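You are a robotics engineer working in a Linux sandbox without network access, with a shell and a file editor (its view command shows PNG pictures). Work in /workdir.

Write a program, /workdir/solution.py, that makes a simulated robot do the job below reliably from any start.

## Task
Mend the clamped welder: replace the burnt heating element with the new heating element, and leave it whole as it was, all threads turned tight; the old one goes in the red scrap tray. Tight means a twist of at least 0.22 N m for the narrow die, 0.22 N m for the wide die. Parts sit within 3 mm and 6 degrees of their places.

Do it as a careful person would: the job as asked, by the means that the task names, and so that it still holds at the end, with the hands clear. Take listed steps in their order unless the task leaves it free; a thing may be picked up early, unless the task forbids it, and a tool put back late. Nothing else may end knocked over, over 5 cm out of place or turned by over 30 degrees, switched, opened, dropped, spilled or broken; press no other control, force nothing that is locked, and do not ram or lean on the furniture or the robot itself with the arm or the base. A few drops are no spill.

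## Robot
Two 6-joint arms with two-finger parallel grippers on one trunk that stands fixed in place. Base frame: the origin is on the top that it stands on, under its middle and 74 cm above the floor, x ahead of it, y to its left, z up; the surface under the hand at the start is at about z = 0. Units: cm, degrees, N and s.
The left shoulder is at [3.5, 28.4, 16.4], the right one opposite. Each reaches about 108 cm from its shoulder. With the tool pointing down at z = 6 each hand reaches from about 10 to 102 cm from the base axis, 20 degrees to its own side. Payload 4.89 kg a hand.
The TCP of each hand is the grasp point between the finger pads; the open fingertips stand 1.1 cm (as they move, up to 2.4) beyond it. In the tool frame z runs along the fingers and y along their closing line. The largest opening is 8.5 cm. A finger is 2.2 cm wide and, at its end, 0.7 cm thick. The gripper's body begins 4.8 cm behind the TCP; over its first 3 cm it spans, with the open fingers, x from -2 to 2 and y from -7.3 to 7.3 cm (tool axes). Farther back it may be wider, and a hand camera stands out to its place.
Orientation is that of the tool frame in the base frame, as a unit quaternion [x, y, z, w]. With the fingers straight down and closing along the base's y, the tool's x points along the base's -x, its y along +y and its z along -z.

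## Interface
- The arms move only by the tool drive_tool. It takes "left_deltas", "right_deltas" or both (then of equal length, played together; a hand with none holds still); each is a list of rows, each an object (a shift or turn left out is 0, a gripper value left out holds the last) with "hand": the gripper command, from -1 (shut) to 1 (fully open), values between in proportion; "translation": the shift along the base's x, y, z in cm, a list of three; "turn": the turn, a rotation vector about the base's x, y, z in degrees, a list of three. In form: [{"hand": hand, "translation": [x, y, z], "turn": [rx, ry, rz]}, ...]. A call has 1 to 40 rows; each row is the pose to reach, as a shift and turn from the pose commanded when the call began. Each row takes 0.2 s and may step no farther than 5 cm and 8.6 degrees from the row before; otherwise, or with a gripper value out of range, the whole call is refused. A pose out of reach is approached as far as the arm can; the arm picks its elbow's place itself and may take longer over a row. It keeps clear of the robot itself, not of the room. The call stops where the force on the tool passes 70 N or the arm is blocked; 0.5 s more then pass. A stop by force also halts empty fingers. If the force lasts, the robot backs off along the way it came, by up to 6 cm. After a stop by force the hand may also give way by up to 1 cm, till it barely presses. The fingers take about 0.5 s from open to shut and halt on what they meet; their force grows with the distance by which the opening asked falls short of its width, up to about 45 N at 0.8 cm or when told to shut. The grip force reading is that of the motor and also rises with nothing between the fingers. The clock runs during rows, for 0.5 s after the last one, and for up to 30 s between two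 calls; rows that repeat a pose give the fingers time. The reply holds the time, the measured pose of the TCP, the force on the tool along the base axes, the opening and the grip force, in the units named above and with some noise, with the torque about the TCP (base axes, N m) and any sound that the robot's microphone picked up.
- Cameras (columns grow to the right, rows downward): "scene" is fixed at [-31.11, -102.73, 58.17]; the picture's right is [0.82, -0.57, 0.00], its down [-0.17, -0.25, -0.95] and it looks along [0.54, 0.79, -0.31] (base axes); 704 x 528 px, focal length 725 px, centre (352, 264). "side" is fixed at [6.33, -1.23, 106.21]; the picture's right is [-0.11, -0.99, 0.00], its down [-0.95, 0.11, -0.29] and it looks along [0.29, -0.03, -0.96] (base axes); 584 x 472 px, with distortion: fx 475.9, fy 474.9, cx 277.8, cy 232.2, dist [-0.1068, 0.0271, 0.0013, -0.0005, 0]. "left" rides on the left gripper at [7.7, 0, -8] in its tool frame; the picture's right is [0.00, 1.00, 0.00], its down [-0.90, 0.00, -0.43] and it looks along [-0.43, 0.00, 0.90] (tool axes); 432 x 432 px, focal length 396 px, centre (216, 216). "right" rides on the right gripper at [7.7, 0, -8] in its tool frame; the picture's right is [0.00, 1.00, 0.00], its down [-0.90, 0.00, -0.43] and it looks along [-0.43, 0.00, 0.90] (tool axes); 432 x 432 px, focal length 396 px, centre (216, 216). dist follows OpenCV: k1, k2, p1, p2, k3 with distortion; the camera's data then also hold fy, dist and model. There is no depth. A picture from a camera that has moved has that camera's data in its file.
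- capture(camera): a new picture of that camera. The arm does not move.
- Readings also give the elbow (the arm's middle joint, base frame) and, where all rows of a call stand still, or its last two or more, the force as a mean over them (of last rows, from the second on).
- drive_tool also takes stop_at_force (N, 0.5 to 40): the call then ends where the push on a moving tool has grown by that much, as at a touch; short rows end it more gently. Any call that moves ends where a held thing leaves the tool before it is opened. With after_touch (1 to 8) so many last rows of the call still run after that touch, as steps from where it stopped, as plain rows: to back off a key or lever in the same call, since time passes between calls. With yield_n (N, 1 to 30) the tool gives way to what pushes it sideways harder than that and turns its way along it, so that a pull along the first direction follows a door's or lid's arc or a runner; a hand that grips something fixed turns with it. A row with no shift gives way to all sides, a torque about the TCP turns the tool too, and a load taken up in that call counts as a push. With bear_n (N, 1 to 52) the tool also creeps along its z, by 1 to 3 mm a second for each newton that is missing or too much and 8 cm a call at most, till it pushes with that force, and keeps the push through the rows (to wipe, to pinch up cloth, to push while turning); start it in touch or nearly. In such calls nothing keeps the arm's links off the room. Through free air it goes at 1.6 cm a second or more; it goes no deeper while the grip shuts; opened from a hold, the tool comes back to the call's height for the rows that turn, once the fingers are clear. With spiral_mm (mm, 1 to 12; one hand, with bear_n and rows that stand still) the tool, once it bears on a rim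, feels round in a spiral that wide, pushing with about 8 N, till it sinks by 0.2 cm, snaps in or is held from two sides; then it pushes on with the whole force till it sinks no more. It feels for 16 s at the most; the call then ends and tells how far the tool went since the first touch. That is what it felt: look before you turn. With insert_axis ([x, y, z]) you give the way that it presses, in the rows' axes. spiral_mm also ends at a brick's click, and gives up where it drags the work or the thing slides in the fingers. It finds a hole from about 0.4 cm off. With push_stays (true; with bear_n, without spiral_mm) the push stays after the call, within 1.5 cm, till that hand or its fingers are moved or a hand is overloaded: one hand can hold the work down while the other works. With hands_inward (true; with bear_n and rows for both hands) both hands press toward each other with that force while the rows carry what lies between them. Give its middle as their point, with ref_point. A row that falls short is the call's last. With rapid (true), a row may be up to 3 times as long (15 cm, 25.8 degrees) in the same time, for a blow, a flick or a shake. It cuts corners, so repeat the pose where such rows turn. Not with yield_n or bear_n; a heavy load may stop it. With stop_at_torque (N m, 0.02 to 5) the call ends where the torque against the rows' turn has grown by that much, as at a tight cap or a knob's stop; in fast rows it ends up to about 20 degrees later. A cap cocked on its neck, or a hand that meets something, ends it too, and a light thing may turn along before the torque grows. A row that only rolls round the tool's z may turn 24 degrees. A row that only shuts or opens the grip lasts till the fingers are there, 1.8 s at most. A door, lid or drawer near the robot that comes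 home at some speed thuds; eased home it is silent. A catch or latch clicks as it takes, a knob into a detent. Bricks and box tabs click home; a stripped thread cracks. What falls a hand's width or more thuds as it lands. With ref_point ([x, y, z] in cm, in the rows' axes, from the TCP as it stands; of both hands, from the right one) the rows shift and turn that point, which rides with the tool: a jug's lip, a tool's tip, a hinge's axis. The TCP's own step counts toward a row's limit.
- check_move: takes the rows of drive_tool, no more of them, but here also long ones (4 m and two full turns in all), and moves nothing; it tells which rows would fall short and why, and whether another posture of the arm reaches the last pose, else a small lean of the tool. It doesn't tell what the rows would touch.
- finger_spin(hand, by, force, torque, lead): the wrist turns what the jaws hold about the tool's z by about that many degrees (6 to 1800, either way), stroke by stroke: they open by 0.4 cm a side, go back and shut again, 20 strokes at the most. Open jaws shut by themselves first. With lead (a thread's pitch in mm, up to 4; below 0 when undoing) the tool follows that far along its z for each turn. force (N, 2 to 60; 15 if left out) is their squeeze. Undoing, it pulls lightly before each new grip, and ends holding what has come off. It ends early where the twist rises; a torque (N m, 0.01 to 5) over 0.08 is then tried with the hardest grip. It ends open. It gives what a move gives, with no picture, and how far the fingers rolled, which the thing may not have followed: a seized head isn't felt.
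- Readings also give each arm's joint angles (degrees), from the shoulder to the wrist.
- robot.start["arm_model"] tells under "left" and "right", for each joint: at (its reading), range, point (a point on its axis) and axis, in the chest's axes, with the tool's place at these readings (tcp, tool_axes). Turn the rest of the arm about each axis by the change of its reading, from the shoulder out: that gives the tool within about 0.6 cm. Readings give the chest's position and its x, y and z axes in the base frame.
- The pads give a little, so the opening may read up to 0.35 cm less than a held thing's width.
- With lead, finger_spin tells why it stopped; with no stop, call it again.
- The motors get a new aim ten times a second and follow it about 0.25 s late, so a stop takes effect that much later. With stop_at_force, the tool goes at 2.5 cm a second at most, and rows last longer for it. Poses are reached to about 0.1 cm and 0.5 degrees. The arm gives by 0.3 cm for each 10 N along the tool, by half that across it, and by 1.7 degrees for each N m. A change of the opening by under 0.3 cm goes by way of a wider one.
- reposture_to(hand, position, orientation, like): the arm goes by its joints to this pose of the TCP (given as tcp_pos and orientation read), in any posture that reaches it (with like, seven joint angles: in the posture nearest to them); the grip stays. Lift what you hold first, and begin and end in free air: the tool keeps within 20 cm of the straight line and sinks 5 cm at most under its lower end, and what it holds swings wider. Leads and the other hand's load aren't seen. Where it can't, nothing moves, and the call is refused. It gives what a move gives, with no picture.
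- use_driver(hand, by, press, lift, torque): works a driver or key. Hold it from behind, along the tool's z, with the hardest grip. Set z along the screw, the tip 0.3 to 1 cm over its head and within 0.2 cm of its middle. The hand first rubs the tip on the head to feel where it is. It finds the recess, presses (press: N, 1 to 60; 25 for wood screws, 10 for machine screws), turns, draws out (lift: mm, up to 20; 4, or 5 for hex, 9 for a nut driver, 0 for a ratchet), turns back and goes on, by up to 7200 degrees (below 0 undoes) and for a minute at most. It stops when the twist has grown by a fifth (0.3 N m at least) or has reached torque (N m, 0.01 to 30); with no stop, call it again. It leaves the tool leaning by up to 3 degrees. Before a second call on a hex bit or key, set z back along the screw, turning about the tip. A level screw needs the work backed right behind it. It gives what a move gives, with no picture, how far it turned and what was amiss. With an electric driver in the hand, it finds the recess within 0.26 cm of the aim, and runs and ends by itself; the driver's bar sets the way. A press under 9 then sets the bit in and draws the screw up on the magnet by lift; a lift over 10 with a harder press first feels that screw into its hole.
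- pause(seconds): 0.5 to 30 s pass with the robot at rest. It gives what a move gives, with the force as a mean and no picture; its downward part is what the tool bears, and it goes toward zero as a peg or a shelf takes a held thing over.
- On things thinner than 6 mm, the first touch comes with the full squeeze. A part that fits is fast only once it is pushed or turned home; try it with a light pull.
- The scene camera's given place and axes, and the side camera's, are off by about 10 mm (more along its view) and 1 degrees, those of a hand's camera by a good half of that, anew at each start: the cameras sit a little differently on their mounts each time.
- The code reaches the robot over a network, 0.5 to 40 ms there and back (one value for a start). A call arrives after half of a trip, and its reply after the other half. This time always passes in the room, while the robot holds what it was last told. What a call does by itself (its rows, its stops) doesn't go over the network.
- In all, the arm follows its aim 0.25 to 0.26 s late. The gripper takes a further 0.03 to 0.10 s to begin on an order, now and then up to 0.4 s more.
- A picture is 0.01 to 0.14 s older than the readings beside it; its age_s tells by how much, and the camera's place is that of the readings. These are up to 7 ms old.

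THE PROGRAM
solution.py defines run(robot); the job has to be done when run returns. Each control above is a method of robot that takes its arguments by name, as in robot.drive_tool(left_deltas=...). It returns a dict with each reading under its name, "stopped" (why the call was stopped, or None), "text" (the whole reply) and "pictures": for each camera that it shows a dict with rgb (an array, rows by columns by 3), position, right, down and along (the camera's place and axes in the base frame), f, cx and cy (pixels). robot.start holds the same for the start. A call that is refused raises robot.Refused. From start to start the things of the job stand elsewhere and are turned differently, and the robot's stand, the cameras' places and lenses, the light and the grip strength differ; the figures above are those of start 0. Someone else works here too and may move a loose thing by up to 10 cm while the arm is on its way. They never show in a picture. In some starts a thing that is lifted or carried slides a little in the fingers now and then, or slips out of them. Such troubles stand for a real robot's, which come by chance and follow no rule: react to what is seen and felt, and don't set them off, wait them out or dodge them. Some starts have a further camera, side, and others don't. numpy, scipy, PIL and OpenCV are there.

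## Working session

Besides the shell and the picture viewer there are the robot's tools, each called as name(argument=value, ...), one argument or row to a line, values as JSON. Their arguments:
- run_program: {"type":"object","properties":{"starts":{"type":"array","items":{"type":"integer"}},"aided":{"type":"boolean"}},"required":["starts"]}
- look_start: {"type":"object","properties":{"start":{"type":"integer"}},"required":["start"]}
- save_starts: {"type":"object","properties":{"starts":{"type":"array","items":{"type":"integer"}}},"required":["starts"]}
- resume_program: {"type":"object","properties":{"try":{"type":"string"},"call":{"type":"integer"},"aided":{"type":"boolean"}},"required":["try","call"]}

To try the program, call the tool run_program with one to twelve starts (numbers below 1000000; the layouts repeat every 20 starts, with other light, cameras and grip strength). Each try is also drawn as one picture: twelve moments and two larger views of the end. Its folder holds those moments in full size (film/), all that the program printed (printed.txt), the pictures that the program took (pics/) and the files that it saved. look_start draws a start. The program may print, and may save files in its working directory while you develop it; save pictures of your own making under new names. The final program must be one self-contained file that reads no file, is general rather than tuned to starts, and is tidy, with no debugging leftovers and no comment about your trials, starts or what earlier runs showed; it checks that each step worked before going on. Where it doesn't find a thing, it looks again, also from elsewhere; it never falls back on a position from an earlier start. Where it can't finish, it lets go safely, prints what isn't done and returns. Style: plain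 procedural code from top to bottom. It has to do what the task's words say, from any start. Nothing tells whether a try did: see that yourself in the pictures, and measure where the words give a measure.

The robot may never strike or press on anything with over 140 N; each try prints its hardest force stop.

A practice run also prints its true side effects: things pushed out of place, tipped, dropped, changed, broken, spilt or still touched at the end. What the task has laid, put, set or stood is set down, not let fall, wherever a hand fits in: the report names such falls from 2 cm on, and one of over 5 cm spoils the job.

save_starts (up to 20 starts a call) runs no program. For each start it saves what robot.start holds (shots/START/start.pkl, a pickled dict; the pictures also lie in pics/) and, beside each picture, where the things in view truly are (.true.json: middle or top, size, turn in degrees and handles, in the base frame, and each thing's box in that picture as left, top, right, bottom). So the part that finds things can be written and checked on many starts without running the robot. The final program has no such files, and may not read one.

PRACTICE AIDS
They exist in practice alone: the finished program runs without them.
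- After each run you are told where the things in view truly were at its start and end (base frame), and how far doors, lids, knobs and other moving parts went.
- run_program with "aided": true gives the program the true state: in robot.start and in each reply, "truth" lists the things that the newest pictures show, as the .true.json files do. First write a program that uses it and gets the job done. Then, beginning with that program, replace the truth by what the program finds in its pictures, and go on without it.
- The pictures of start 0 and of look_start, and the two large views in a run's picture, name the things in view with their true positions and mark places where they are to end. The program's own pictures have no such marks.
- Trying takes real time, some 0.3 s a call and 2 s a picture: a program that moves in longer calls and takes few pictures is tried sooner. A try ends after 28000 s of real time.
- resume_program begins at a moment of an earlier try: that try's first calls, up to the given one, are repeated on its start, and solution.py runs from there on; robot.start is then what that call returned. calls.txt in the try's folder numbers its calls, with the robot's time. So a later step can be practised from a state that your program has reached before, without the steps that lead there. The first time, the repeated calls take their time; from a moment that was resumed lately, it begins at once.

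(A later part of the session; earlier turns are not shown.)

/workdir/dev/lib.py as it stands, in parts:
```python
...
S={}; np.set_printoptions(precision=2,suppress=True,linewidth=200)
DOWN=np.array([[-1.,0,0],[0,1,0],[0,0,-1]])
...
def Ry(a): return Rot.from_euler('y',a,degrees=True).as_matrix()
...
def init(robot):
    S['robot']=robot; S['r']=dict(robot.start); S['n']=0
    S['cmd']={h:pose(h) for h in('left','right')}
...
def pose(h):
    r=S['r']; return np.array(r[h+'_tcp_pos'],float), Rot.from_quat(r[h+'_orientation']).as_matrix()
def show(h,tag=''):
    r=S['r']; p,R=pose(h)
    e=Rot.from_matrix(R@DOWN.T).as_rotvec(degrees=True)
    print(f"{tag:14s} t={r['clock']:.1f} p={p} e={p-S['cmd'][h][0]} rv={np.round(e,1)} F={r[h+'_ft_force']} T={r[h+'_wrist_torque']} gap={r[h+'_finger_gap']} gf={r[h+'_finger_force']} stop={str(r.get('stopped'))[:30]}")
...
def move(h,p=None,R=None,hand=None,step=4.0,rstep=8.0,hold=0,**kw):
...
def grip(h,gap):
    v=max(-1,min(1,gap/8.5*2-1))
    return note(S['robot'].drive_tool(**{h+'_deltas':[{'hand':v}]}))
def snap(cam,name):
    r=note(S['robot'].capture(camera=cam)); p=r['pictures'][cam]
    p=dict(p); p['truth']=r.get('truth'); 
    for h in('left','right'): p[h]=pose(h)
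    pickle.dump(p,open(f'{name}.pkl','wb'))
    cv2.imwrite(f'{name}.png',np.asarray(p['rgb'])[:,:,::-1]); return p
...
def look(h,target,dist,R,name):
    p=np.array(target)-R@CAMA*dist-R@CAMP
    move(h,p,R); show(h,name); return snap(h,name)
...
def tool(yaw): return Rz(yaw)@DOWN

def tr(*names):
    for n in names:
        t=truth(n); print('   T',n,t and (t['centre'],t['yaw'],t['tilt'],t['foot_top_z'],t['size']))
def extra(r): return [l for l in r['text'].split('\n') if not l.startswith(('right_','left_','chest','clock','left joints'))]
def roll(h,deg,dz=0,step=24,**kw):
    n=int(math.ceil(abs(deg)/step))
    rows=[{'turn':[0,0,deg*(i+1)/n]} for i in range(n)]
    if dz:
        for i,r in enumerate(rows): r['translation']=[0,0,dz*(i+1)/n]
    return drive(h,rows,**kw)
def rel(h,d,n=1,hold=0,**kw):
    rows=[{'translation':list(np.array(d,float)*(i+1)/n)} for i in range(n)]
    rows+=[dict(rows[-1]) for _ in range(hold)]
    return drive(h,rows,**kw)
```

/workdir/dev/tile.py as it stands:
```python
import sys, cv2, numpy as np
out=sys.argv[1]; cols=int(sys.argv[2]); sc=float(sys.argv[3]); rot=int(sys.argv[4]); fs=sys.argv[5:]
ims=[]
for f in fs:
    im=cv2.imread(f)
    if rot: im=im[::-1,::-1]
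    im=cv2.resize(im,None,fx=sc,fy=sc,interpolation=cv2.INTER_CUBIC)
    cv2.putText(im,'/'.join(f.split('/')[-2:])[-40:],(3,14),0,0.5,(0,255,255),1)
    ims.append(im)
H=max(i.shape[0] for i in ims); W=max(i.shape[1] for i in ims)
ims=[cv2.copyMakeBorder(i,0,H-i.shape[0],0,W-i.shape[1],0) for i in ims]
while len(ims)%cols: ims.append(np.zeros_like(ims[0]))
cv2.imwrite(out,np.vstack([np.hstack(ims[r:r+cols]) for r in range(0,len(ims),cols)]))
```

run_program(
  starts=[0],
)

```text
start 0: the program ran to its end; ended at 64 s after 44 calls; force stops 0; side effects: rp hood is still touched; picture: runs/007_start0/film.png
truly, at the start (base frame, cm): new heating element middle [47.5, -4.2, 0.9], turned -87.0 degrees; upper half plate middle [38.2, -3.0, 4.8], turned -90.0 degrees; terminal guard middle [38.2, -14.1, 4.4], turned -90.0 degrees; narrow die middle [38.2, 1.0, 6.9], turned -90.0 degrees; wide die middle [38.2, -7.0, 7.2], turned -90.0 degrees; red scrap tray top [28.7, 21.5, 0.4], turned -90.0 degrees; leaflet middle [63.1, -2.0, 13.3], turned -90.0 degrees; red scrap tray middle [28.7, 21.5, 1.1], turned -90.0 degrees
truly, at the end (base frame, cm): new heating element middle [47.5, -4.2, 0.9], turned -87.0 degrees; upper half plate middle [38.2, -3.0, 4.8], turned -90.0 degrees; terminal guard middle [38.2, -14.1, 4.4], turned -90.0 degrees; narrow die middle [38.2, 1.0, 6.9], turned -90.0 degrees; wide die middle [38.2, -7.0, 7.2], turned -90.0 degrees; red scrap tray top [28.7, 21.5, 0.4], turned -90.0 degrees; leaflet middle [63.1, -2.0, 13.3], turned -90.0 degrees; red scrap tray middle [28.7, 21.5, 1.1], turned -90.0 degrees
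0.03] re=[0.16 0.   0.16]
[0, 0.2, 0] [33.05  0.13 19.96] e=[ 0.05 -0.07 -0.04] re=[0.16 0.   0.16]
[0, 0.2, 0] [33.    0.41 19.97] e=[ 0.    0.01 -0.03] re=[0.16 0.   0.16]
[0, 0.2, 0] [33.11  0.53 19.95] e=[ 0.11 -0.07 -0.05] re=[0.16 0.   0.16]
[0, 0, -0.3] [33.09  0.53 19.75] e=[ 0.09 -0.07  0.05] re=[0.16 0.   0.16]
[0, 0, -0.3] [33.06  0.64 19.45] e=[0.06 0.04 0.05] re=[0.16 0.   0.16]
[0, 0, -0.3] [33.03  0.65 19.05] e=[ 0.03  0.05 -0.05] re=[0.24 0.08 0.16]
[0, 0, -0.5] [33.04  0.62 18.59] e=[ 0.04  0.02 -0.01] re=[0.16 0.   0.16]
[0, 0, -0.5] [32.98  0.52 18.07] e=[-0.02 -0.08 -0.03] re=[0.16 0.   0.16]
[0, 0, -0.5] [32.98  0.53 17.54] e=[-0.02 -0.07 -0.06] re=[0.24 0.08 0.16]
[0, 0, -1] [32.99  0.53 16.59] e=[-0.01 -0.07 -0.01] re=[0.24 0.08 0.16]
[0, 0, -1] [32.99  0.66 15.63] e=[-0.01  0.06  0.03] re=[0.24 0.08 0.16]
[0, 0, -1] [33.07  0.59 14.6 ] e=[ 0.07 -0.01  0.  ] re=[0.24 0.08 0.16]
[0, 0, -2] [32.94  0.68 12.69] e=[-0.06  0.08  0.09] re=[0.16 0.   0.16]
[0, 0, -2] [32.95  0.74 10.74] e=[-0.05  0.14  0.14] re=[0.24 0.08 0.16]
slow 10 [32.97  0.62 12.66] e=[-0.03  0.02  0.06] re=[0.16 0.   0.16]
slow 20 [33.05  0.58 10.6 ] e=[ 0.05 -0.02  0.  ] re=[0.16 0.   0.16]
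slow 20 [33.3   0.57  9.17] e=[ 0.3  -0.03  0.57] re=[-0.08 -1.38  0.16]
tgt [38.12 -2.98 13.84] e=[ 0.12  0.02 -0.16] re=[0.24 0.08 0.08]
  corr [37.99 -2.97 14.01] e=[ 0.11  0.05 -0.15] re=[0.16 0.   0.08]
  corr [37.99 -2.97 14.01] e=[ 0.1   0.08 -0.14] re=[0.16 0.   0.08]
  corr [37.93 -3.06 14.01] e=[ 0.03  0.02 -0.13] re=[0.16 0.   0.08]
tgt [25.19  5.08  9.9 ] e=[ 0.19  0.08 -0.1 ] re=[0.16 0.   0.08]
  corr [24.92  4.93 10.04] e=[ 0.11  0.01 -0.06] re=[0.16 0.   0.08]
  corr [24.98  5.01 10.05] e=[ 0.09  0.02 -0.01] re=[0.16 0.   0.08]
  corr [24.97  5.01  9.95] e=[ 0.06  0.03 -0.06] re=[0.16 0.   0.08]
tgt [ 30.02 -14.81  12.01] e=[0.02 0.19 0.01] re=[0.16 0.   0.08]
  corr [ 30.05 -15.07  12.01] e=[0.07 0.12 0.02] re=[0.   0.   0.16]
  corr [ 30.   -15.01  11.99] e=[0.07 0.11 0.01] re=[ 0.   -0.16  0.16]
  corr [ 30.   -15.01  11.99] e=[0.07 0.1  0.  ] re=[ 0.   -0.16  0.16]
saf [ 29.96 -15.07  11.35] e=[ 0.03  0.04 -0.04] re=[0.   0.   0.16]
saf [ 29.98 -15.09  10.74] e=[ 0.05  0.02 -0.05] re=[ 0.   -0.16  0.16]
saf [ 29.95 -15.1   10.14] e=[ 0.02  0.01 -0.05] re=[0.   0.   0.16]
saf [ 29.91 -15.09   8.71] e=[-0.02  0.02  0.02] re=[0.   0.   0.16]
saf [ 29.96 -15.03   7.18] e=[ 0.03  0.08 -0.01] re=[0.   0.   0.16]
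saf [ 29.85 -15.14   6.32] e=[0. 0. 0.] re=[0. 0. 0.]
```

```bash
cd /workdir; cut -c1-170 runs/007_start0/printed.txt | head -8
```

```text
[33.1  0.  20. ] e=[0.1 0.  0. ] re=[0.16 0.   0.16]
[0.05, 0, 0] [33.11  0.01 20.01] e=[0.06 0.01 0.01] re=[0.16 0.   0.16]
[0.05, 0, 0] [33.11  0.01 20.01] e=[0.01 0.01 0.01] re=[0.16 0.   0.16]
[0.05, 0, 0] [33.21 -0.07 19.99] e=[ 0.06 -0.07 -0.01] re=[0.16 0.   0.16]
[0.05, 0, 0] [33.34  0.   20.01] e=[0.14 0.   0.01] re=[0.16 0.   0.16]
[-0.05, 0, 0] [33.24  0.04 20.01] e=[0.09 0.04 0.01] re=[0.16 0.   0.16]
[-0.05, 0, 0] [33.2  -0.04 19.98] e=[ 0.1  -0.04 -0.02] re=[0.16 0.   0.16]
[-0.05, 0, 0] [33.09  0.01 19.98] e=[ 0.04  0.01 -0.02] re=[0.16 0.   0.16]
```

```bash
cd /workdir; cat >> dev/lib.py <<'E'
def ext(g): return float(np.interp(g,[0,2,3.5,5.05,5.63,7.05,8.53],[2.4,2.41,2.29,2.09,1.97,1.62,1.06]))
def hv(g): return max(-1,min(1,g/4.25-1))
def yawof(h):
    return S['r'][h+'_joint angles'][6]-S['r'][h+'_joint angles'][0]
def exact(h,p,R=None,tol=0.04,n=5):
    p=np.array(p,float); move(h,p,R,hold=1)
    for i in range(n):
        d=p-pose(h)[0]
        if np.abs(d[:2]).max()<tol: break
        rel(h,d*0.8,hold=1)
def put(h,name,xy,z,gap,R=None,up=14):
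    p,_=S['cmd'][h]
    move(h,[*xy,p[2]],R); move(h,[*xy,z+0.8],hold=1); show(h,'over')
    move(h,[*xy,z-1],step=0.1,stop_at_force=3); show(h,'down'); tr(name)
    grip(h,gap); move(h,[*xy,up]); tr(name)
E
cat > dev/e7.py <<'E'
def unscrew(h,name,xy,z,dia):
    move(h,[*xy,13],tool(-90),hand=hv(dia+1.2))
    roll(h,-168-S['r']['left_joint angles'][6])
    move(h,[*xy,z],hold=1); show(h,'at')
    for i in range(10):
        grip(h,0)
        r=roll(h,336,dz=0.117); show(h,'turned'); tr(name)
        if i>=5:
            r=rel(h,[0,0,1.2],n=8,stop_at_force=10); show(h,'pull')
            if not r['stopped']: break
            move(h,[*xy,z+0.117*(i+1)])
        grip(h,dia+1.0)
        roll(h,-336)
    zz=z+0.117*(i+1)
    move(h,[*xy,14],step=1); show(h,'up'); snap(h,name[:4]+'_held'); tr(name)
def run(robot):
    init(robot)
    move('right',[45,-55,38])
    h='left'
    move(h,[33,10,25])
    unscrew(h,'narrow die',[38.2,1],8.5,3.5)
    put(h,'narrow die',[18,6],3.1,5.5,tool(0))
    unscrew(h,'wide die',[38.2,-7],8.5,5.0)
    put(h,'wide die',[18,-6],3.1,7,tool(0))
    R=Ry(25.5)@DOWN
    look(h,[38.2,-5,5],22,R,'nodies')
    move(h,[38.2,-14.1,12],tool(-90),hand=hv(7.2)); snap(h,'guard_pre')
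    exact(h,[38.2,-14.1,6.0]); grip(h,0); show(h,'guard grip'); 
    for i in range(6):
        r=rel(h,[0,0,0.15],hold=2); show(h,'pull'); print(extra(r)); tr('terminal guard')
    r=rel(h,[0,0,5],n=20,stop_at_force=25); show(h,'pull'); print(extra(r)); tr('terminal guard'); snap(h,'guard_held')
E
cat dev/lib.py dev/e7.py > solution.py
```

```text
(no output)
```

run_program(
  starts=[0],
  aided=true,
)

```text
start 0: the program ran to its end; ended at 185 s after 96 calls; force stops 0; side effects: rp hood is still touched; picture: runs/008_start0/film.png
truly, at the start (base frame, cm): new heating element middle [47.5, -4.2, 0.9], turned -87.0 degrees; upper half plate middle [38.2, -3.0, 4.8], turned -90.0 degrees; terminal guard middle [38.2, -14.1, 4.4], turned -90.0 degrees; narrow die middle [38.2, 1.0, 6.9], turned -90.0 degrees; wide die middle [38.2, -7.0, 7.2], turned -90.0 degrees; red scrap tray top [28.7, 21.5, 0.4], turned -90.0 degrees; leaflet middle [63.1, -2.0, 13.3], turned -90.0 degrees; red scrap tray middle [28.7, 21.5, 1.1], turned -90.0 degrees
truly, at the end (base frame, cm): new heating element middle [47.5, -4.2, 0.9], turned -87.0 degrees; upper half plate middle [38.2, -3.0, 4.8], turned -90.0 degrees; porcelain bridge middle [38.2, -14.2, 5.1], turned -90.0 degrees; terminal guard middle [38.1, -14.1, 10.3], turned -90.0 degrees; narrow die middle [17.9, 6.0, 1.5], turned -31.0 degrees; wide die middle [18.0, -6.0, 1.8], turned -19.0 degrees; burnt heating element middle [38.2, -5.3, 4.7], turned -90.0 degrees; red scrap tray top [28.7, 21.5, 0.4], turned -90.0 degrees; leaflet middle [63.1, -2.0, 13.3], turned -90.0 degrees; red scrap tray middle [28.7, 21.5, 1.1], turned -90.0 degrees

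over           t=160.2 p=[17.91 -5.95  4.03] e=[-0.09  0.05  0.13] rv=[-0.3 -0.1  0.2] F=[0.0, 0.1, -0.3] T=[0.03, -0.04, 0.02] gap=4.92 gf=44.9 stop=None
down           t=162.7 p=[18.03 -5.95  3.08] e=[0. 0. 0.] rv=[-0.2  0.   0.2] F=[-0.9, -0.3, 1.1] T=[-0.02, 0.01, 0.02] gap=4.92 gf=44.3 stop=stopped in row 10 (left hand):
   T wide die ([18.0, -6.0, 1.8], -19.0, 0, [0.0, 3.5], [5.0, 5.0, 3.5])
   T wide die ([18.0, -6.0, 1.8], -19.0, 0, [0.0, 3.5], [5.0, 5.0, 3.5])
nodies         t=166.7 p=[41.57 -4.95 16.49] e=[-0.11  0.05  0.03] rv=[ 0.1 25.8  0.1] F=[0.1, 0.4, 0.3] T=[0.0, 0.03, -0.02] gap=7.05 gf=0.1 stop=None
guard grip     t=174.1 p=[ 38.21 -14.08   5.98] e=[ 0.05 -0.08  0.05] rv=[  0.1  -0.  -90. ] F=[-0.3, -0.6, 0.8] T=[-0.03, 0.01, 0.0] gap=5.6 gf=44.9 stop=None
pull           t=175.2 p=[ 38.21 -14.08   5.98] e=[ 0.05 -0.08 -0.1 ] rv=[  0.1  -0.  -90. ] F=[-0.3, -0.4, -3.1] T=[-0.01, -0.02, -0.04] gap=5.6 gf=44.1 stop=None
[]
   T terminal guard ([38.2, -14.1, 4.4], -90.0, 0, [2.6, 6.3], [4.6, 5.6, 3.7])
pull           t=176.4 p=[ 38.17 -13.97   6.28] e=[0.01 0.03 0.05] rv=[  0.1  -0.1 -90. ] F=[0.8, -1.1, 0.1] T=[-0.01, -0.03, 0.0] gap=5.6 gf=45.0 stop=None
['heard: pop']
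   T terminal guard ([38.2, -14.0, 4.7], -90.0, 0, [2.9, 6.6], [4.6, 5.6, 3.7])
pull           t=177.5 p=[ 38.18 -13.97   6.37] e=[ 0.02  0.03 -0.01] rv=[  0.1  -0.  -90. ] F=[0.1, -0.8, -0.5] T=[-0.04, -0.02, 0.01] gap=5.6 gf=44.8 stop=None
[]
   T terminal guard ([38.2, -14.0, 4.8], -90.0, 0, [3.0, 6.6], [4.6, 5.6, 3.7])
pull           t=178.7 p=[ 38.19 -13.95   6.6 ] e=[0.03 0.05 0.07] rv=[  0.1  -0.  -90. ] F=[0.0, -0.2, -0.7] T=[-0.01, -0.01, 0.02] gap=5.6 gf=44.8 stop=None
[]
   T terminal guard ([38.2, -14.0, 5.0], -90.0, 0, [3.2, 6.9], [4.6, 5.6, 3.7])
pull           t=179.8 p=[ 38.19 -13.94   6.68] e=[0.03 0.06 0.  ] rv=[  0.1  -0.  -90. ] F=[-0.1, 0.0, -0.5] T=[0.02, 0.0, 0.0] gap=5.6 gf=44.4 stop=None
[]
   T terminal guard ([38.2, -14.0, 5.1], -90.0, 0, [3.3, 7.0], [4.6, 5.6, 3.7])
pull           t=180.9 p=[ 38.15 -13.95   6.8 ] e=[-0.01  0.05 -0.03] rv=[  0.1  -0.  -90. ] F=[-0.7, -0.1, -1.2] T=[0.0, 0.0, -0.01] gap=5.6 gf=44.8 stop=None
[]
   T terminal guard ([38.2, -14.0, 5.2], -90.0, 0, [3.4, 7.1], [4.6, 5.6, 3.7])
pull           t=185.4 p=[ 38.15 -14.1   11.87] e=[-0.01 -0.1   0.04] rv=[  0.1  -0.  -90. ] F=[-0.1, -0.2, -0.5] T=[0.01, 0.01, 0.01] gap=5.6 gf=45.1 stop=None
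[]
   T terminal guard ([38.1, -14.1, 10.3], -90.0, 0, [8.5, 12.2], [4.6, 5.6, 3.7])
```

```bash
cd /workdir; cut -c1-150 runs/008_start0/printed.txt | grep -v turned | head -42; tail -3 runs/008_start0/calls.txt
```

```text
at             t=9.3 p=[38.26  1.1   8.47] e=[ 0.06  0.1  -0.03] rv=[  0.    0.  155.1] F=[0.1, -0.2, -0.4] T=[0.03, 0.03, 0.01] gap=4.72 gf=0.0 stop=
   T narrow die ([38.2, 1.0, 7.0], -114.0, 0, [5.5, 8.4], [3.5, 3.5, 2.9])
   T narrow die ([38.2, 1.0, 7.1], -138.0, 0, [5.6, 8.5], [3.5, 3.5, 2.9])
   T narrow die ([38.2, 1.0, 7.2], -162.0, 0, [5.8, 8.7], [3.5, 3.5, 2.9])
   T narrow die ([38.2, 1.0, 7.3], 175.0, 0, [5.9, 8.8], [3.5, 3.5, 2.9])
   T narrow die ([38.2, 1.0, 7.4], 149.0, 0, [6.0, 8.9], [3.5, 3.5, 2.9])
   T narrow die ([38.2, 1.0, 7.6], 125.0, 0, [6.1, 9.0], [3.5, 3.5, 2.9])
pull           t=60.2 p=[38.25  0.96  9.2 ] e=[0. 0. 0.] rv=[ -0.1   0.3 131.3] F=[-1.1, -3.0, -0.8] T=[-0.04, 0.03, 0.06] gap=3.47 gf=44.4 stop=stopp
   T narrow die ([38.2, 1.0, 7.7], 101.0, 0, [6.2, 9.1], [3.5, 3.5, 2.9])
pull           t=72.0 p=[38.17  1.08 10.52] e=[-0.03  0.08  0.  ] rv=[  0.   -0.1 131. ] F=[-0.9, -0.2, 0.5] T=[-0.02, 0.01, -0.02] gap=3.5 gf=44.5 st
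up             t=73.3 p=[38.17  1.17 14.02] e=[-0.03  0.17  0.02] rv=[  0.   -0.1 131. ] F=[-0.1, 0.3, -0.3] T=[-0.01, -0.03, 0.0] gap=3.5 gf=45.0 sto
   T narrow die ([38.2, 1.1, 12.4], 100.0, 0, [11.0, 13.9], [3.5, 3.5, 2.9])
over           t=78.7 p=[17.89  5.83  3.84] e=[-0.11 -0.17 -0.06] rv=[0.1 0.  0. ] F=[-0.1, 0.8, -0.2] T=[0.0, -0.03, -0.01] gap=3.5 gf=44.8 stop=None
down           t=81.2 p=[17.94  5.98  3.06] e=[0. 0. 0.] rv=[ 0.  -0.2 -0.2] F=[-0.5, -0.2, 2.8] T=[0.01, 0.03, 0.0] gap=3.5 gf=44.7 stop=stopped in r
   T narrow die ([17.9, 6.0, 1.5], -31.0, 0, [0.0, 2.9], [3.5, 3.5, 2.9])
   T narrow die ([17.9, 6.0, 1.5], -31.0, 0, [0.0, 2.9], [3.5, 3.5, 2.9])
at             t=89.1 p=[38.16 -6.91  8.61] e=[-0.04  0.09  0.11] rv=[ -0.3  -0.3 149. ] F=[-0.3, 1.5, -0.4] T=[0.0, -0.02, 0.01] gap=6.2 gf=0.0 stop=
   T wide die ([38.2, -7.0, 7.3], -114.0, 0, [5.5, 9.0], [5.0, 5.0, 3.5])
   T wide die ([38.2, -7.0, 7.4], -137.0, 0, [5.6, 9.1], [5.0, 5.0, 3.5])
   T wide die ([38.2, -7.0, 7.5], -160.0, 0, [5.8, 9.3], [5.0, 5.0, 3.5])
   T wide die ([38.2, -7.0, 7.6], 176.0, 0, [5.9, 9.4], [5.0, 5.0, 3.5])
   T wide die ([38.2, -7.0, 7.7], 152.0, 0, [6.0, 9.5], [5.0, 5.0, 3.5])
   T wide die ([38.2, -7.0, 7.9], 129.0, 0, [6.1, 9.6], [5.0, 5.0, 3.5])
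pull           t=141.4 p=[38.2  -7.01  9.32] e=[0. 0. 0.] rv=[  0.    0.  124.6] F=[-0.2, -0.3, 0.6] T=[0.04, -0.02, -0.02] gap=4.94 gf=44.8 stop=stop
   T wide die ([38.2, -7.0, 7.9], 105.0, 0, [6.1, 9.7], [5.0, 5.0, 3.5])
pull           t=153.8 p=[38.14 -6.9  10.4 ] e=[-0.06  0.1  -0.12] rv=[ -0.1   0.  125. ] F=[-0.2, 0.1, -0.7] T=[0.01, 0.01, 0.0] gap=4.92 gf=44.9 sto
up             t=155.1 p=[38.22 -6.95 13.93] e=[ 0.02  0.05 -0.07] rv=[  0.   -0.1 125. ] F=[0.3, 0.4, -1.4] T=[0.02, 0.02, 0.01] gap=4.92 gf=44.2 sto
   T wide die ([38.2, -6.9, 12.6], 105.0, 0, [10.8, 14.3], [5.0, 5.0, 3.5])
over           t=160.2 p=[17.91 -5.95  4.03] e=[-0.09  0.05  0.13] rv=[-0.3 -0.1  0.2] F=[0.0, 0.1, -0.3] T=[0.03, -0.04, 0.02] gap=4.92 gf=44.9 stop=
down           t=162.7 p=[18.03 -5.95  3.08] e=[0. 0. 0.] rv=[-0.2  0.   0.2] F=[-0.9, -0.3, 1.1] T=[-0.02, 0.01, 0.02] gap=4.92 gf=44.3 stop=stopped 
   T wide die ([18.0, -6.0, 1.8], -19.0, 0, [0.0, 3.5], [5.0, 5.0, 3.5])
   T wide die ([18.0, -6.0, 1.8], -19.0, 0, [0.0, 3.5], [5.0, 5.0, 3.5])
nodies         t=166.7 p=[41.57 -4.95 16.49] e=[-0.11  0.05  0.03] rv=[ 0.1 25.8  0.1] F=[0.1, 0.4, 0.3] T=[0.0, 0.03, -0.02] gap=7.05 gf=0.1 stop=Non
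guard grip     t=174.1 p=[ 38.21 -14.08   5.98] e=[ 0.05 -0.08  0.05] rv=[  0.1  -0.  -90. ] F=[-0.3, -0.6, 0.8] T=[-0.03, 0.01, 0.0] gap=5.6 gf=44.9 
pull           t=175.2 p=[ 38.21 -14.08   5.98] e=[ 0.05 -0.08 -0.1 ] rv=[  0.1  -0.  -90. ] F=[-0.3, -0.4, -3.1] T=[-0.01, -0.02, -0.04] gap=5.6 gf=4
[]
   T terminal guard ([38.2, -14.1, 4.4], -90.0, 0, [2.6, 6.3], [4.6, 5.6, 3.7])
pull           t=176.4 p=[ 38.17 -13.97   6.28] e=[0.01 0.03 0.05] rv=[  0.1  -0.1 -90. ] F=[0.8, -1.1, 0.1] T=[-0.01, -0.03, 0.0] gap=5.6 gf=45.0 sto
['heard: pop']
   T terminal guard ([38.2, -14.0, 4.7], -90.0, 0, [2.9, 6.6], [4.6, 5.6, 3.7])
pull           t=177.5 p=[ 38.18 -13.97   6.37] e=[ 0.02  0.03 -0.01] rv=[  0.1  -0.  -90. ] F=[0.1, -0.8, -0.5] T=[-0.04, -0.02, 0.01] gap=5.6 gf=44.
[]
94 180.9 s drive_tool
95 185.4 s drive_tool
96 185.5 s capture
```

```bash
cd /workdir; cat > dev/e8.py <<'E'
def run(robot):
    init(robot)
    h='left'
    put(h,'terminal guard',[26,-18],3.4,7.2,tool(-90))
    look(h,[38.2,-13.5,5],16,Ry(25.5)@DOWN,'noguard_top')
    look(h,[38.2,-13.5,4.5],17,Ry(-25)@DOWN,'noguard_obl')
    move(h,[38.2,-3,13],tool(-90),hand=hv(7.2)); snap(h,'plate_pre')
    exact(h,[38.2,-3,4.35+ext(5.6)]); grip(h,0); show(h,'plate grip'); 
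    for i in range(4):
        r=rel(h,[0,0,0.15],hold=2); show(h,'pull'); print(extra(r)); tr('upper half plate')
    r=rel(h,[0,0,4],n=16,stop_at_force=25); show(h,'pull'); print(extra(r)); tr('upper half plate'); snap(h,'plate_held')
    put(h,'upper half plate',[26,-3],2.2,7.2,tool(-90))
    look(h,[38.2,-13,5],16,Ry(25.5)@DOWN,'noplate_top')
    look(h,[38.2,-3,5],22,Ry(25.5)@DOWN,'noplate_top2')
    look(h,[38.2,-3,4.5],20,Ry(-25)@DOWN,'noplate_obl2')
    look(h,[38.2,-13,4.5],17,Ry(-25)@DOWN,'noplate_obl')
    tr('porcelain bridge','burnt heating element')
    move(h,[38.2,-14.2,11],tool(-90),hand=hv(6.5)); snap(h,'bridge_pre')
E
cat dev/lib.py dev/e8.py > solution.py
```

```text
(no output)
```

resume_program(
  try="runs/008_start0",
  call=96,
  aided=true,
)

```text
start 0: the program ran to its end; ended at 234 s after 39 calls; force stops 0; side effects: none; picture: runs/009_start0/film.png
truly, at the start (base frame, cm): new heating element middle [47.5, -4.2, 0.9], turned -87.0 degrees; upper half plate middle [38.2, -3.0, 4.8], turned -90.0 degrees; terminal guard middle [38.2, -14.1, 4.4], turned -90.0 degrees; narrow die middle [38.2, 1.0, 6.9], turned -90.0 degrees; wide die middle [38.2, -7.0, 7.2], turned -90.0 degrees; red scrap tray top [28.7, 21.5, 0.4], turned -90.0 degrees; leaflet middle [63.1, -2.0, 13.3], turned -90.0 degrees; red scrap tray middle [28.7, 21.5, 1.1], turned -90.0 degrees
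truly, at the end (base frame, cm): new heating element middle [47.5, -4.2, 0.9], turned -87.0 degrees; upper half plate middle [26.1, -3.0, 0.6], turned -90.0 degrees; porcelain bridge middle [38.2, -14.2, 5.1], turned -90.0 degrees; terminal guard middle [26.0, -17.9, 1.8], turned -90.0 degrees; narrow die middle [17.9, 6.0, 1.5], turned -31.0 degrees; wide die middle [18.0, -6.0, 1.8], turned -19.0 degrees; burnt heating element middle [38.2, -5.3, 4.7], turned -90.0 degrees; red scrap tray top [28.7, 21.5, 0.4], turned -90.0 degrees; leaflet middle [63.1, -2.0, 13.3], turned -90.0 degrees; red scrap tray middle [28.7, 21.5, 1.1], turned -90.0 degrees
   t=209.0 p=[38.21 -2.98  6.36] e=[ 0.01  0.06 -0.11] rv=[ -0.3   0.  -89.8] F=[-0.3, -0.8, -1.8] T=[0.01, 0.01, 0.01] gap=5.58 gf=44.0 stop=None
[]
   T upper half plate ([38.2, -3.0, 4.8], -90.0, 0, [4.2, 5.4], [17.0, 5.6, 1.2])
pull           t=210.2 p=[38.27 -3.04  6.55] e=[ 0.07  0.   -0.07] rv=[ -0.3   0.  -89.8] F=[0.4, -0.3, -2.5] T=[0.0, 0.01, 0.01] gap=5.58 gf=44.4 stop=None
[]
   T upper half plate ([38.3, -3.0, 5.0], -90.0, 0, [4.4, 5.6], [17.0, 5.6, 1.2])
pull           t=211.3 p=[38.28 -3.04  6.69] e=[ 0.08  0.   -0.08] rv=[ -0.3   0.  -89.8] F=[0.8, 0.4, -3.3] T=[0.01, 0.03, 0.0] gap=5.58 gf=45.3 stop=None
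[]
   T upper half plate ([38.3, -3.0, 5.1], -90.0, 0, [4.5, 5.7], [17.0, 5.6, 1.2])
pull           t=212.4 p=[38.26 -3.03  6.9 ] e=[ 0.06  0.01 -0.02] rv=[ -0.3   0.  -89.8] F=[0.5, 0.0, -2.4] T=[-0.01, 0.0, 0.0] gap=5.58 gf=45.1 stop=None
[]
   T upper half plate ([38.3, -3.0, 5.3], -90.0, 0, [4.7, 6.0], [17.0, 5.6, 1.2])
pull           t=216.1 p=[38.18 -2.99 10.96] e=[-0.02  0.05  0.04] rv=[ -0.3   0.  -89.8] F=[0.1, -0.9, -2.7] T=[0.03, 0.01, 0.03] gap=5.58 gf=44.9 stop=None
[]
   T upper half plate ([38.2, -3.0, 9.4], -90.0, 0, [8.8, 10.0], [17.0, 5.6, 1.2])
over           t=218.6 p=[25.95 -2.77  3.01] e=[-0.05  0.23  0.01] rv=[ -0.3   0.  -89.8] F=[-0.6, 0.2, -2.6] T=[0.02, -0.01, -0.01] gap=5.58 gf=44.7 stop=None
down           t=221.3 p=[26.07 -3.    2.17] e=[0. 0. 0.] rv=[ -0.3   0.  -89.8] F=[0.2, -1.0, -2.4] T=[0.03, -0.04, 0.0] gap=5.58 gf=44.6 stop=stopped in row 10 (left hand):
   T upper half plate ([26.1, -3.0, 0.6], -90.0, 0, [0.0, 1.2], [17.0, 5.6, 1.2])
   T upper half plate ([26.1, -3.0, 0.6], -90.0, 0, [0.0, 1.2], [17.0, 5.6, 1.2])
noplate_top    t=226.3 p=[ 41.64 -13.    10.65] e=[-0.05  0.    0.19] rv=[ 0.2 25.7  0.1] F=[0.5, 0.1, -0.3] T=[-0.01, 0.03, -0.02] gap=7.27 gf=0.1 stop=None
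noplate_top2   t=227.4 p=[41.65 -2.94 16.49] e=[-0.03  0.06  0.03] rv=[-0.1 25.7  0. ] F=[0.4, 0.3, 0.9] T=[-0.07, -0.02, 0.01] gap=7.27 gf=0.1 stop=None
noplate_obl2   t=229.4 p=[33.02 -3.   13.15] e=[-0.09  0.   -0.06] rv=[  0.  -25.1   0. ] F=[0.1, -0.6, -0.5] T=[-0.01, 0.03, -0.01] gap=7.27 gf=0.0 stop=None
noplate_obl    t=230.6 p=[ 35.47 -13.13  11.28] e=[ 0.04 -0.13 -0.02] rv=[  0.3 -25.    0. ] F=[-0.1, -0.2, -0.2] T=[-0.03, 0.0, 0.03] gap=7.27 gf=0.0 stop=None
   T porcelain bridge ([38.2, -14.2, 5.1], -90.0, 0, [4.5, 5.7], [1.4, 4.4, 1.2])
   T burnt heating element ([38.2, -5.3, 4.7], -90.0, 0, [3.7, 5.8], [19.8, 4.8, 2.1])
```

```bash
cd /workdir; R=runs/009_start0; tail -1 $R/calls.txt; python3 dev/tile.py dev/v1.png 3 1.4 1 $R/noguard_top.png $R/noguard_obl.png $R/noplate_top.png $R/noplate_top2.png $R/noplate_obl.png $R/noplate_obl2.png
```

```text
135 233.6 s capture
```

View /workdir/dev/v1.png

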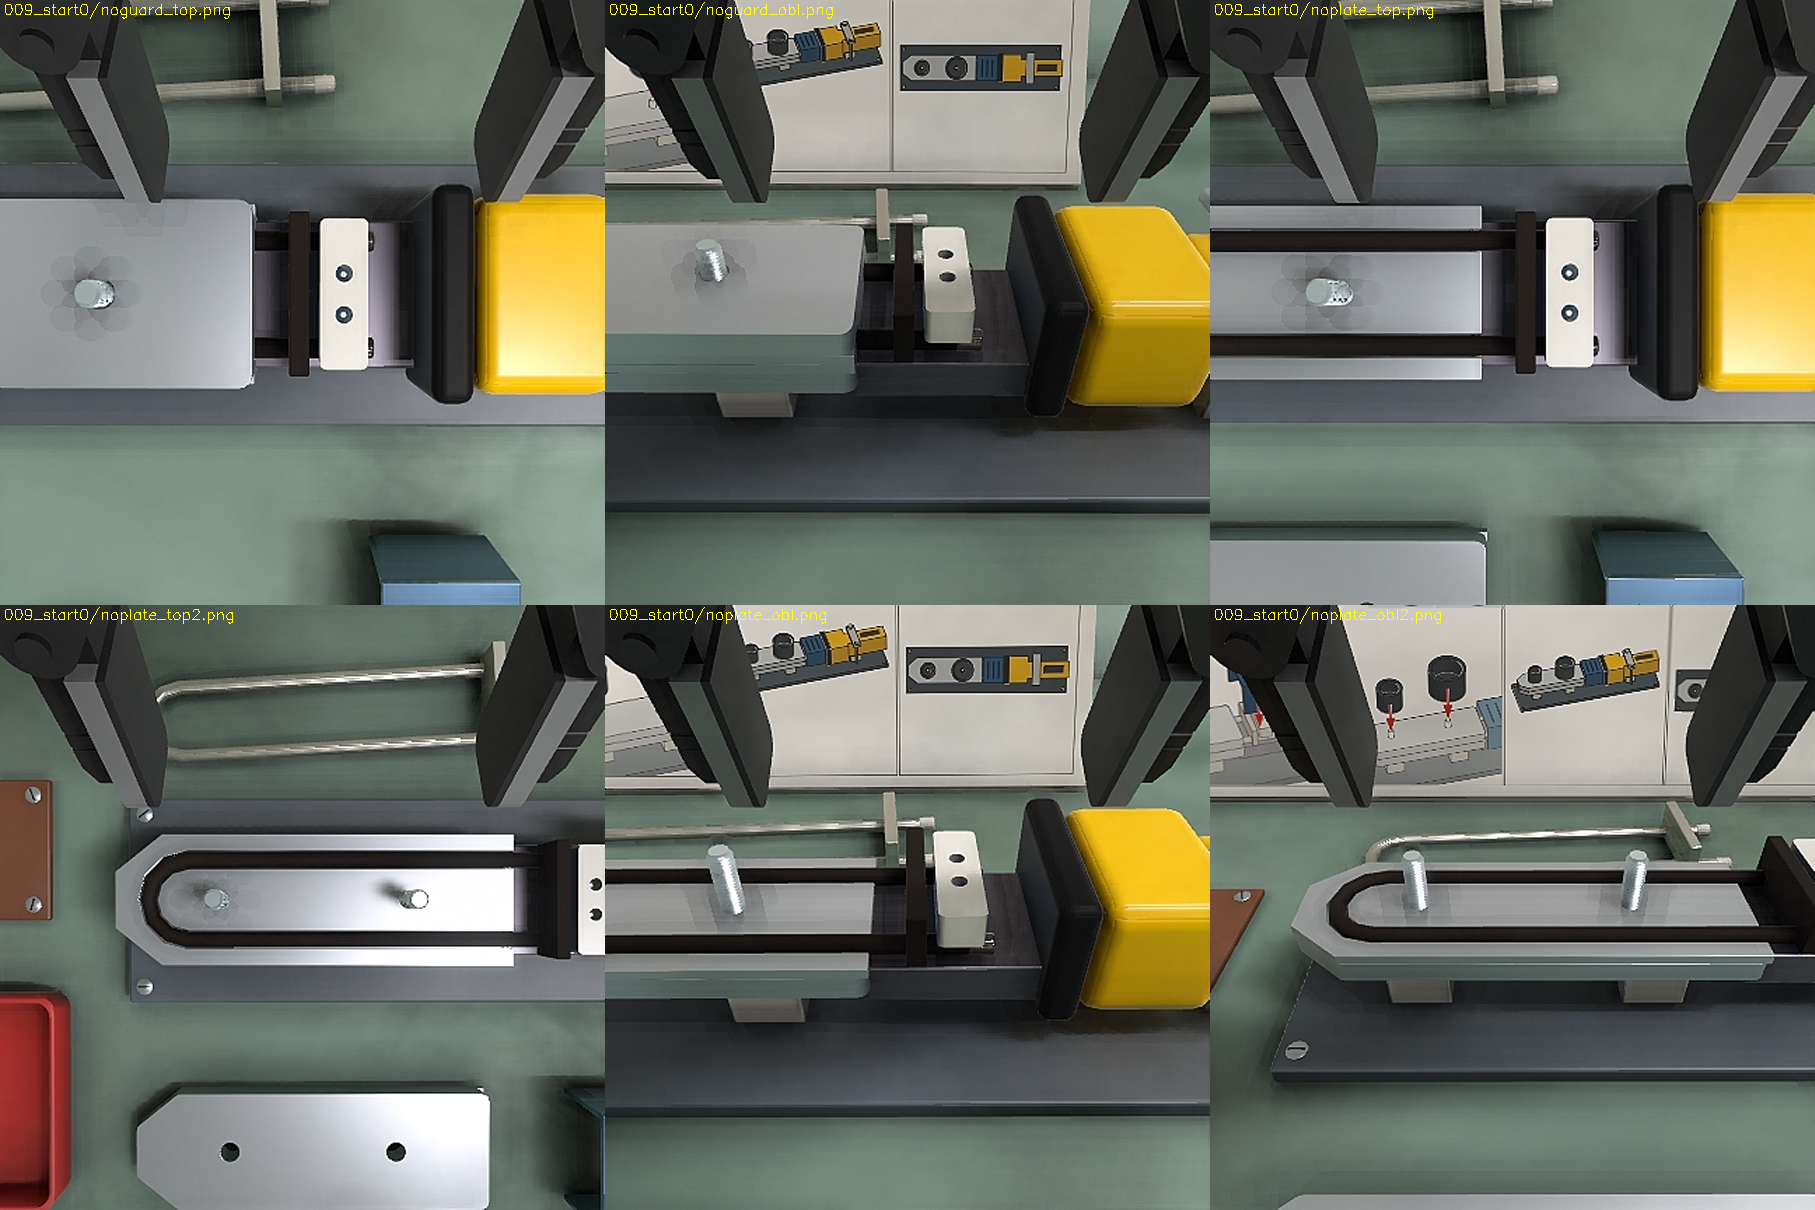

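```bash
cd /workdir; cat > dev/e9.py <<'E'
def run(robot):
    init(robot)
    h='left'
    move(h,[38.2,-14.7,9],tool(-90),hand=hv(5.8))
    exact(h,[38.2,-14.7,4.55+ext(4.4)]); grip(h,0); show(h,'bridge grip'); 
    for i in range(3):
        r=rel(h,[0,0,0.15],hold=2); show(h,'pull'); print(extra(r))
    r=rel(h,[0,0,4],n=16,stop_at_force=25); show(h,'pull'); print(extra(r)); tr('porcelain bridge'); snap(h,'bridge_held')
    put(h,'porcelain bridge',[26,-26],2.2,6,tool(-90))
    look(h,[38.2,-13,5],16,Ry(25.5)@DOWN,'nobridge_top')
    look(h,[38.2,-13,4.5],17,Ry(-25)@DOWN,'nobridge_obl')
    move(h,[38.2,-12.9,11],tool(-90),hand=hv(6.2)); snap(h,'burnt_pre')
    exact(h,[38.2,-12.9,3.9+ext(4.8)]); grip(h,0); show(h,'burnt grip'); snap(h,'burnt_grip')
    for i in range(3):
        r=rel(h,[0,0,0.15],hold=2); show(h,'pull'); print(extra(r))
    r=rel(h,[0,0,4],n=16,stop_at_force=25); show(h,'pull'); print(extra(r)); tr('burnt heating element'); snap(h,'burnt_held')
    move(h,[38.2,-12.9,14],hold=4); show(h,'held'); print(S['r']['left_mean force'])
    put(h,'burnt heating element',[28.7,21.5-7.6],2.7,6,tool(-90))
    look(h,[38.2,-13,5],16,Ry(25.5)@DOWN,'bare_top')
    look(h,[38.2,-3,5],22,Ry(25.5)@DOWN,'bare_top2')
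    look(h,[38.2,-3,4.5],20,Ry(-25)@DOWN,'bare_obl2')
    look(h,[38.2,-13,4.5],17,Ry(-25)@DOWN,'bare_obl')
    move(h,[38.2,-12.9,12],tool(-90)); snap(h,'bare_m90')
E
cat dev/lib.py dev/e9.py > solution.py
```

```text
(no output)
```

resume_program(
  try="runs/009_start0",
  call=135,
  aided=true,
)

```text
start 0: the program ran to its end; ended at 289 s after 45 calls; force stops 1, the hardest at 85 N; side effects: none; picture: runs/010_start0/film.png
truly, at the start (base frame, cm): new heating element middle [47.5, -4.2, 0.9], turned -87.0 degrees; upper half plate middle [38.2, -3.0, 4.8], turned -90.0 degrees; terminal guard middle [38.2, -14.1, 4.4], turned -90.0 degrees; narrow die middle [38.2, 1.0, 6.9], turned -90.0 degrees; wide die middle [38.2, -7.0, 7.2], turned -90.0 degrees; red scrap tray top [28.7, 21.5, 0.4], turned -90.0 degrees; leaflet middle [63.1, -2.0, 13.3], turned -90.0 degrees; red scrap tray middle [28.7, 21.5, 1.1], turned -90.0 degrees
truly, at the end (base frame, cm): new heating element middle [47.5, -4.2, 0.9], turned -87.0 degrees; upper half plate middle [26.1, -3.0, 0.6], turned -90.0 degrees; porcelain bridge middle [27.5, -24.0, 0.6], turned -90.0 degrees; terminal guard middle [26.0, -17.9, 1.8], turned -90.0 degrees; narrow die middle [17.9, 6.0, 1.5], turned -31.0 degrees; wide die middle [18.0, -6.0, 1.8], turned -19.0 degrees; burnt heating element middle [28.8, 21.5, 1.3], turned -90.0 degrees; red scrap tray top [28.7, 21.5, 0.4], turned -90.0 degrees; leaflet middle [63.1, -2.0, 13.3], turned -90.0 degrees; red scrap tray middle [28.7, 21.5, 1.1], turned -90.0 degrees
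 e=[-0.04 -0.01 -0.24] rv=[ -2.  -24.6  -0.3] F=[0.2, 0.3, -1.4] T=[-0.01, 0.0, 0.0] gap=5.39 gf=0.0 stop=None
burnt grip     t=262.2 p=[ 38.24 -12.91   6.  ] e=[-0.05  0.07 -0.14] rv=[ -1.3   1.5 -89.5] F=[-0.2, -0.4, -0.7] T=[-0.03, 0.01, 0.05] gap=4.85 gf=44.7 stop=None
pull           t=263.4 p=[ 38.26 -12.91   6.08] e=[-0.03  0.07 -0.21] rv=[ -1.4   1.5 -89.5] F=[0.2, -0.6, -0.5] T=[-0.05, 0.0, -0.01] gap=4.85 gf=44.5 stop=None
['stops so far: 1, the hardest at 85 N']
pull           t=264.5 p=[ 38.3  -12.85   6.22] e=[ 0.01  0.13 -0.22] rv=[ -1.4   1.5 -89.5] F=[0.0, -0.4, -0.9] T=[0.0, 0.03, 0.02] gap=4.85 gf=44.8 stop=None
['stops so far: 1, the hardest at 85 N']
pull           t=265.6 p=[ 38.29 -12.88   6.3 ] e=[ 0.    0.1  -0.29] rv=[ -1.4   1.5 -89.5] F=[0.3, 0.0, -0.9] T=[-0.01, 0.05, 0.01] gap=4.85 gf=44.6 stop=None
['stops so far: 1, the hardest at 85 N']
pull           t=269.4 p=[ 38.44 -13.    10.36] e=[ 0.15 -0.02 -0.23] rv=[ -1.4   1.5 -89.5] F=[-0.3, 0.8, -1.4] T=[-0.05, -0.01, -0.03] gap=4.85 gf=44.7 stop=None
['stops so far: 1, the hardest at 85 N']
   T burnt heating element ([38.4, -5.4, 9.0], -90.0, 0, [8.0, 10.1], [19.8, 4.8, 2.1])
held           t=270.9 p=[ 38.13 -12.97  13.67] e=[-0.07 -0.07 -0.33] rv=[ -1.4   1.5 -89.5] F=[0.7, 0.7, -0.9] T=[-0.03, 0.04, -0.03] gap=4.85 gf=44.7 stop=None
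[-0.1, 0.05, -0.32]
over           t=274.4 p=[28.84 14.06  3.44] e=[ 0.14  0.16 -0.06] rv=[ -1.4   1.5 -89.7] F=[0.1, -0.4, -1.2] T=[-0.01, -0.02, -0.01] gap=4.85 gf=45.3 stop=None
down           t=276.9 p=[28.81 13.88  2.61] e=[0. 0. 0.] rv=[ -1.3   1.4 -89.7] F=[-1.2, -0.7, 1.1] T=[-0.07, -0.03, -0.01] gap=4.85 gf=44.7 stop=stopped in row 10 (left hand):
   T burnt heating element ([28.8, 21.5, 1.3], -90.0, 0, [0.2, 2.4], [19.8, 4.8, 2.1])
   T burnt heating element ([28.8, 21.5, 1.3], -90.0, 0, [0.3, 2.3], [19.8, 4.8, 2.1])
bare_top       t=281.9 p=[ 41.5  -13.04  10.46] e=[-0.19 -0.04 -0.  ] rv=[ 0.3 25.9 -0.1] F=[-0.7, 0.0, 0.4] T=[0.01, 0.02, -0.01] gap=5.96 gf=0.0 stop=None
bare_top2      t=283.0 p=[41.47 -3.17 16.6 ] e=[-0.21 -0.17  0.14] rv=[-0.1 25.7 -0.1] F=[-0.5, 0.0, 0.1] T=[-0.01, -0.03, -0.01] gap=5.96 gf=0.0 stop=None
bare_obl2      t=285.0 p=[33.11 -3.07 13.29] e=[-0.   -0.07  0.08] rv=[  0.2 -24.8   0. ] F=[0.4, -0.1, -0.6] T=[0.01, -0.01, 0.0] gap=5.96 gf=0.1 stop=None
bare_obl       t=286.2 p=[ 35.39 -13.07  11.4 ] e=[-0.04 -0.07  0.1 ] rv=[  0.5 -24.7  -0.1] F=[-0.2, 0.1, -0.3] T=[0.01, -0.02, -0.03] gap=5.96 gf=0.0 stop=None
```

```bash
cd /workdir; R=runs/010_start0; head -14 $R/printed.txt | cut -c1-150; tail -1 $R/calls.txt; python3 dev/tile.py dev/v1.png 4 1.1 1 $R/nobridge_top.png $R/bare_top.png $R/bare_obl.png $R/bare_top2.png $R/bridge_held.png $R/burnt_held.png runs/009_start0/plate_held.png runs/008_start0/guard_held.png
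```

```text
bridge grip    t=237.6 p=[ 38.2  -14.73   6.77] e=[0.06 0.01 0.1 ] rv=[  0.4  -0.3 -89.8] F=[-0.8, 0.3, 0.4] T=[0.0, 0.02, 0.01] gap=4.4 gf=44.4 stop=
pull           t=238.7 p=[ 38.19 -14.73   6.87] e=[0.05 0.01 0.05] rv=[  0.4  -0.3 -89.8] F=[-1.1, 0.7, -0.3] T=[-0.01, 0.01, 0.0] gap=4.4 gf=44.6 sto
[]
pull           t=239.9 p=[ 38.2  -14.72   7.01] e=[0.06 0.02 0.04] rv=[  0.4  -0.3 -89.8] F=[-1.1, -0.5, -0.4] T=[-0.01, 0.0, -0.02] gap=4.4 gf=44.6 s
[]
pull           t=241.0 p=[ 38.2  -14.73   7.11] e=[ 0.06  0.01 -0.01] rv=[  0.4  -0.3 -89.8] F=[-0.2, -0.8, 0.3] T=[-0.01, 0.01, 0.0] gap=4.4 gf=44.7 
[]
pull           t=244.7 p=[ 38.12 -14.75  11.06] e=[-0.02 -0.01 -0.06] rv=[  0.4  -0.3 -89.8] F=[0.6, 0.1, 0.1] T=[0.02, 0.0, -0.06] gap=4.4 gf=36.4 st
[]
   T porcelain bridge ([38.1, -14.2, 9.4], -90.0, 0, [8.8, 10.0], [1.4, 4.4, 1.2])
over           t=247.6 p=[ 27.46 -24.53   2.92] e=[ 1.46  1.47 -0.08] rv=[  0.3  -0.4 -89.8] F=[0.1, 0.2, -1.2] T=[0.0, 0.0, 0.0] gap=4.4 gf=45.1 stop
down           t=250.0 p=[ 27.53 -24.55   2.3 ] e=[0. 0. 0.] rv=[  0.4  -0.3 -89.8] F=[0.3, 0.3, -0.1] T=[0.01, 0.04, -0.01] gap=4.4 gf=44.5 stop=stop
   T porcelain bridge ([27.5, -24.0, 0.6], -90.0, 0, [0.0, 1.2], [1.4, 4.4, 1.2])
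   T porcelain bridge ([27.5, -24.0, 0.6], -90.0, 0, [0.0, 1.2], [1.4, 4.4, 1.2])
180 289.2 s capture
```

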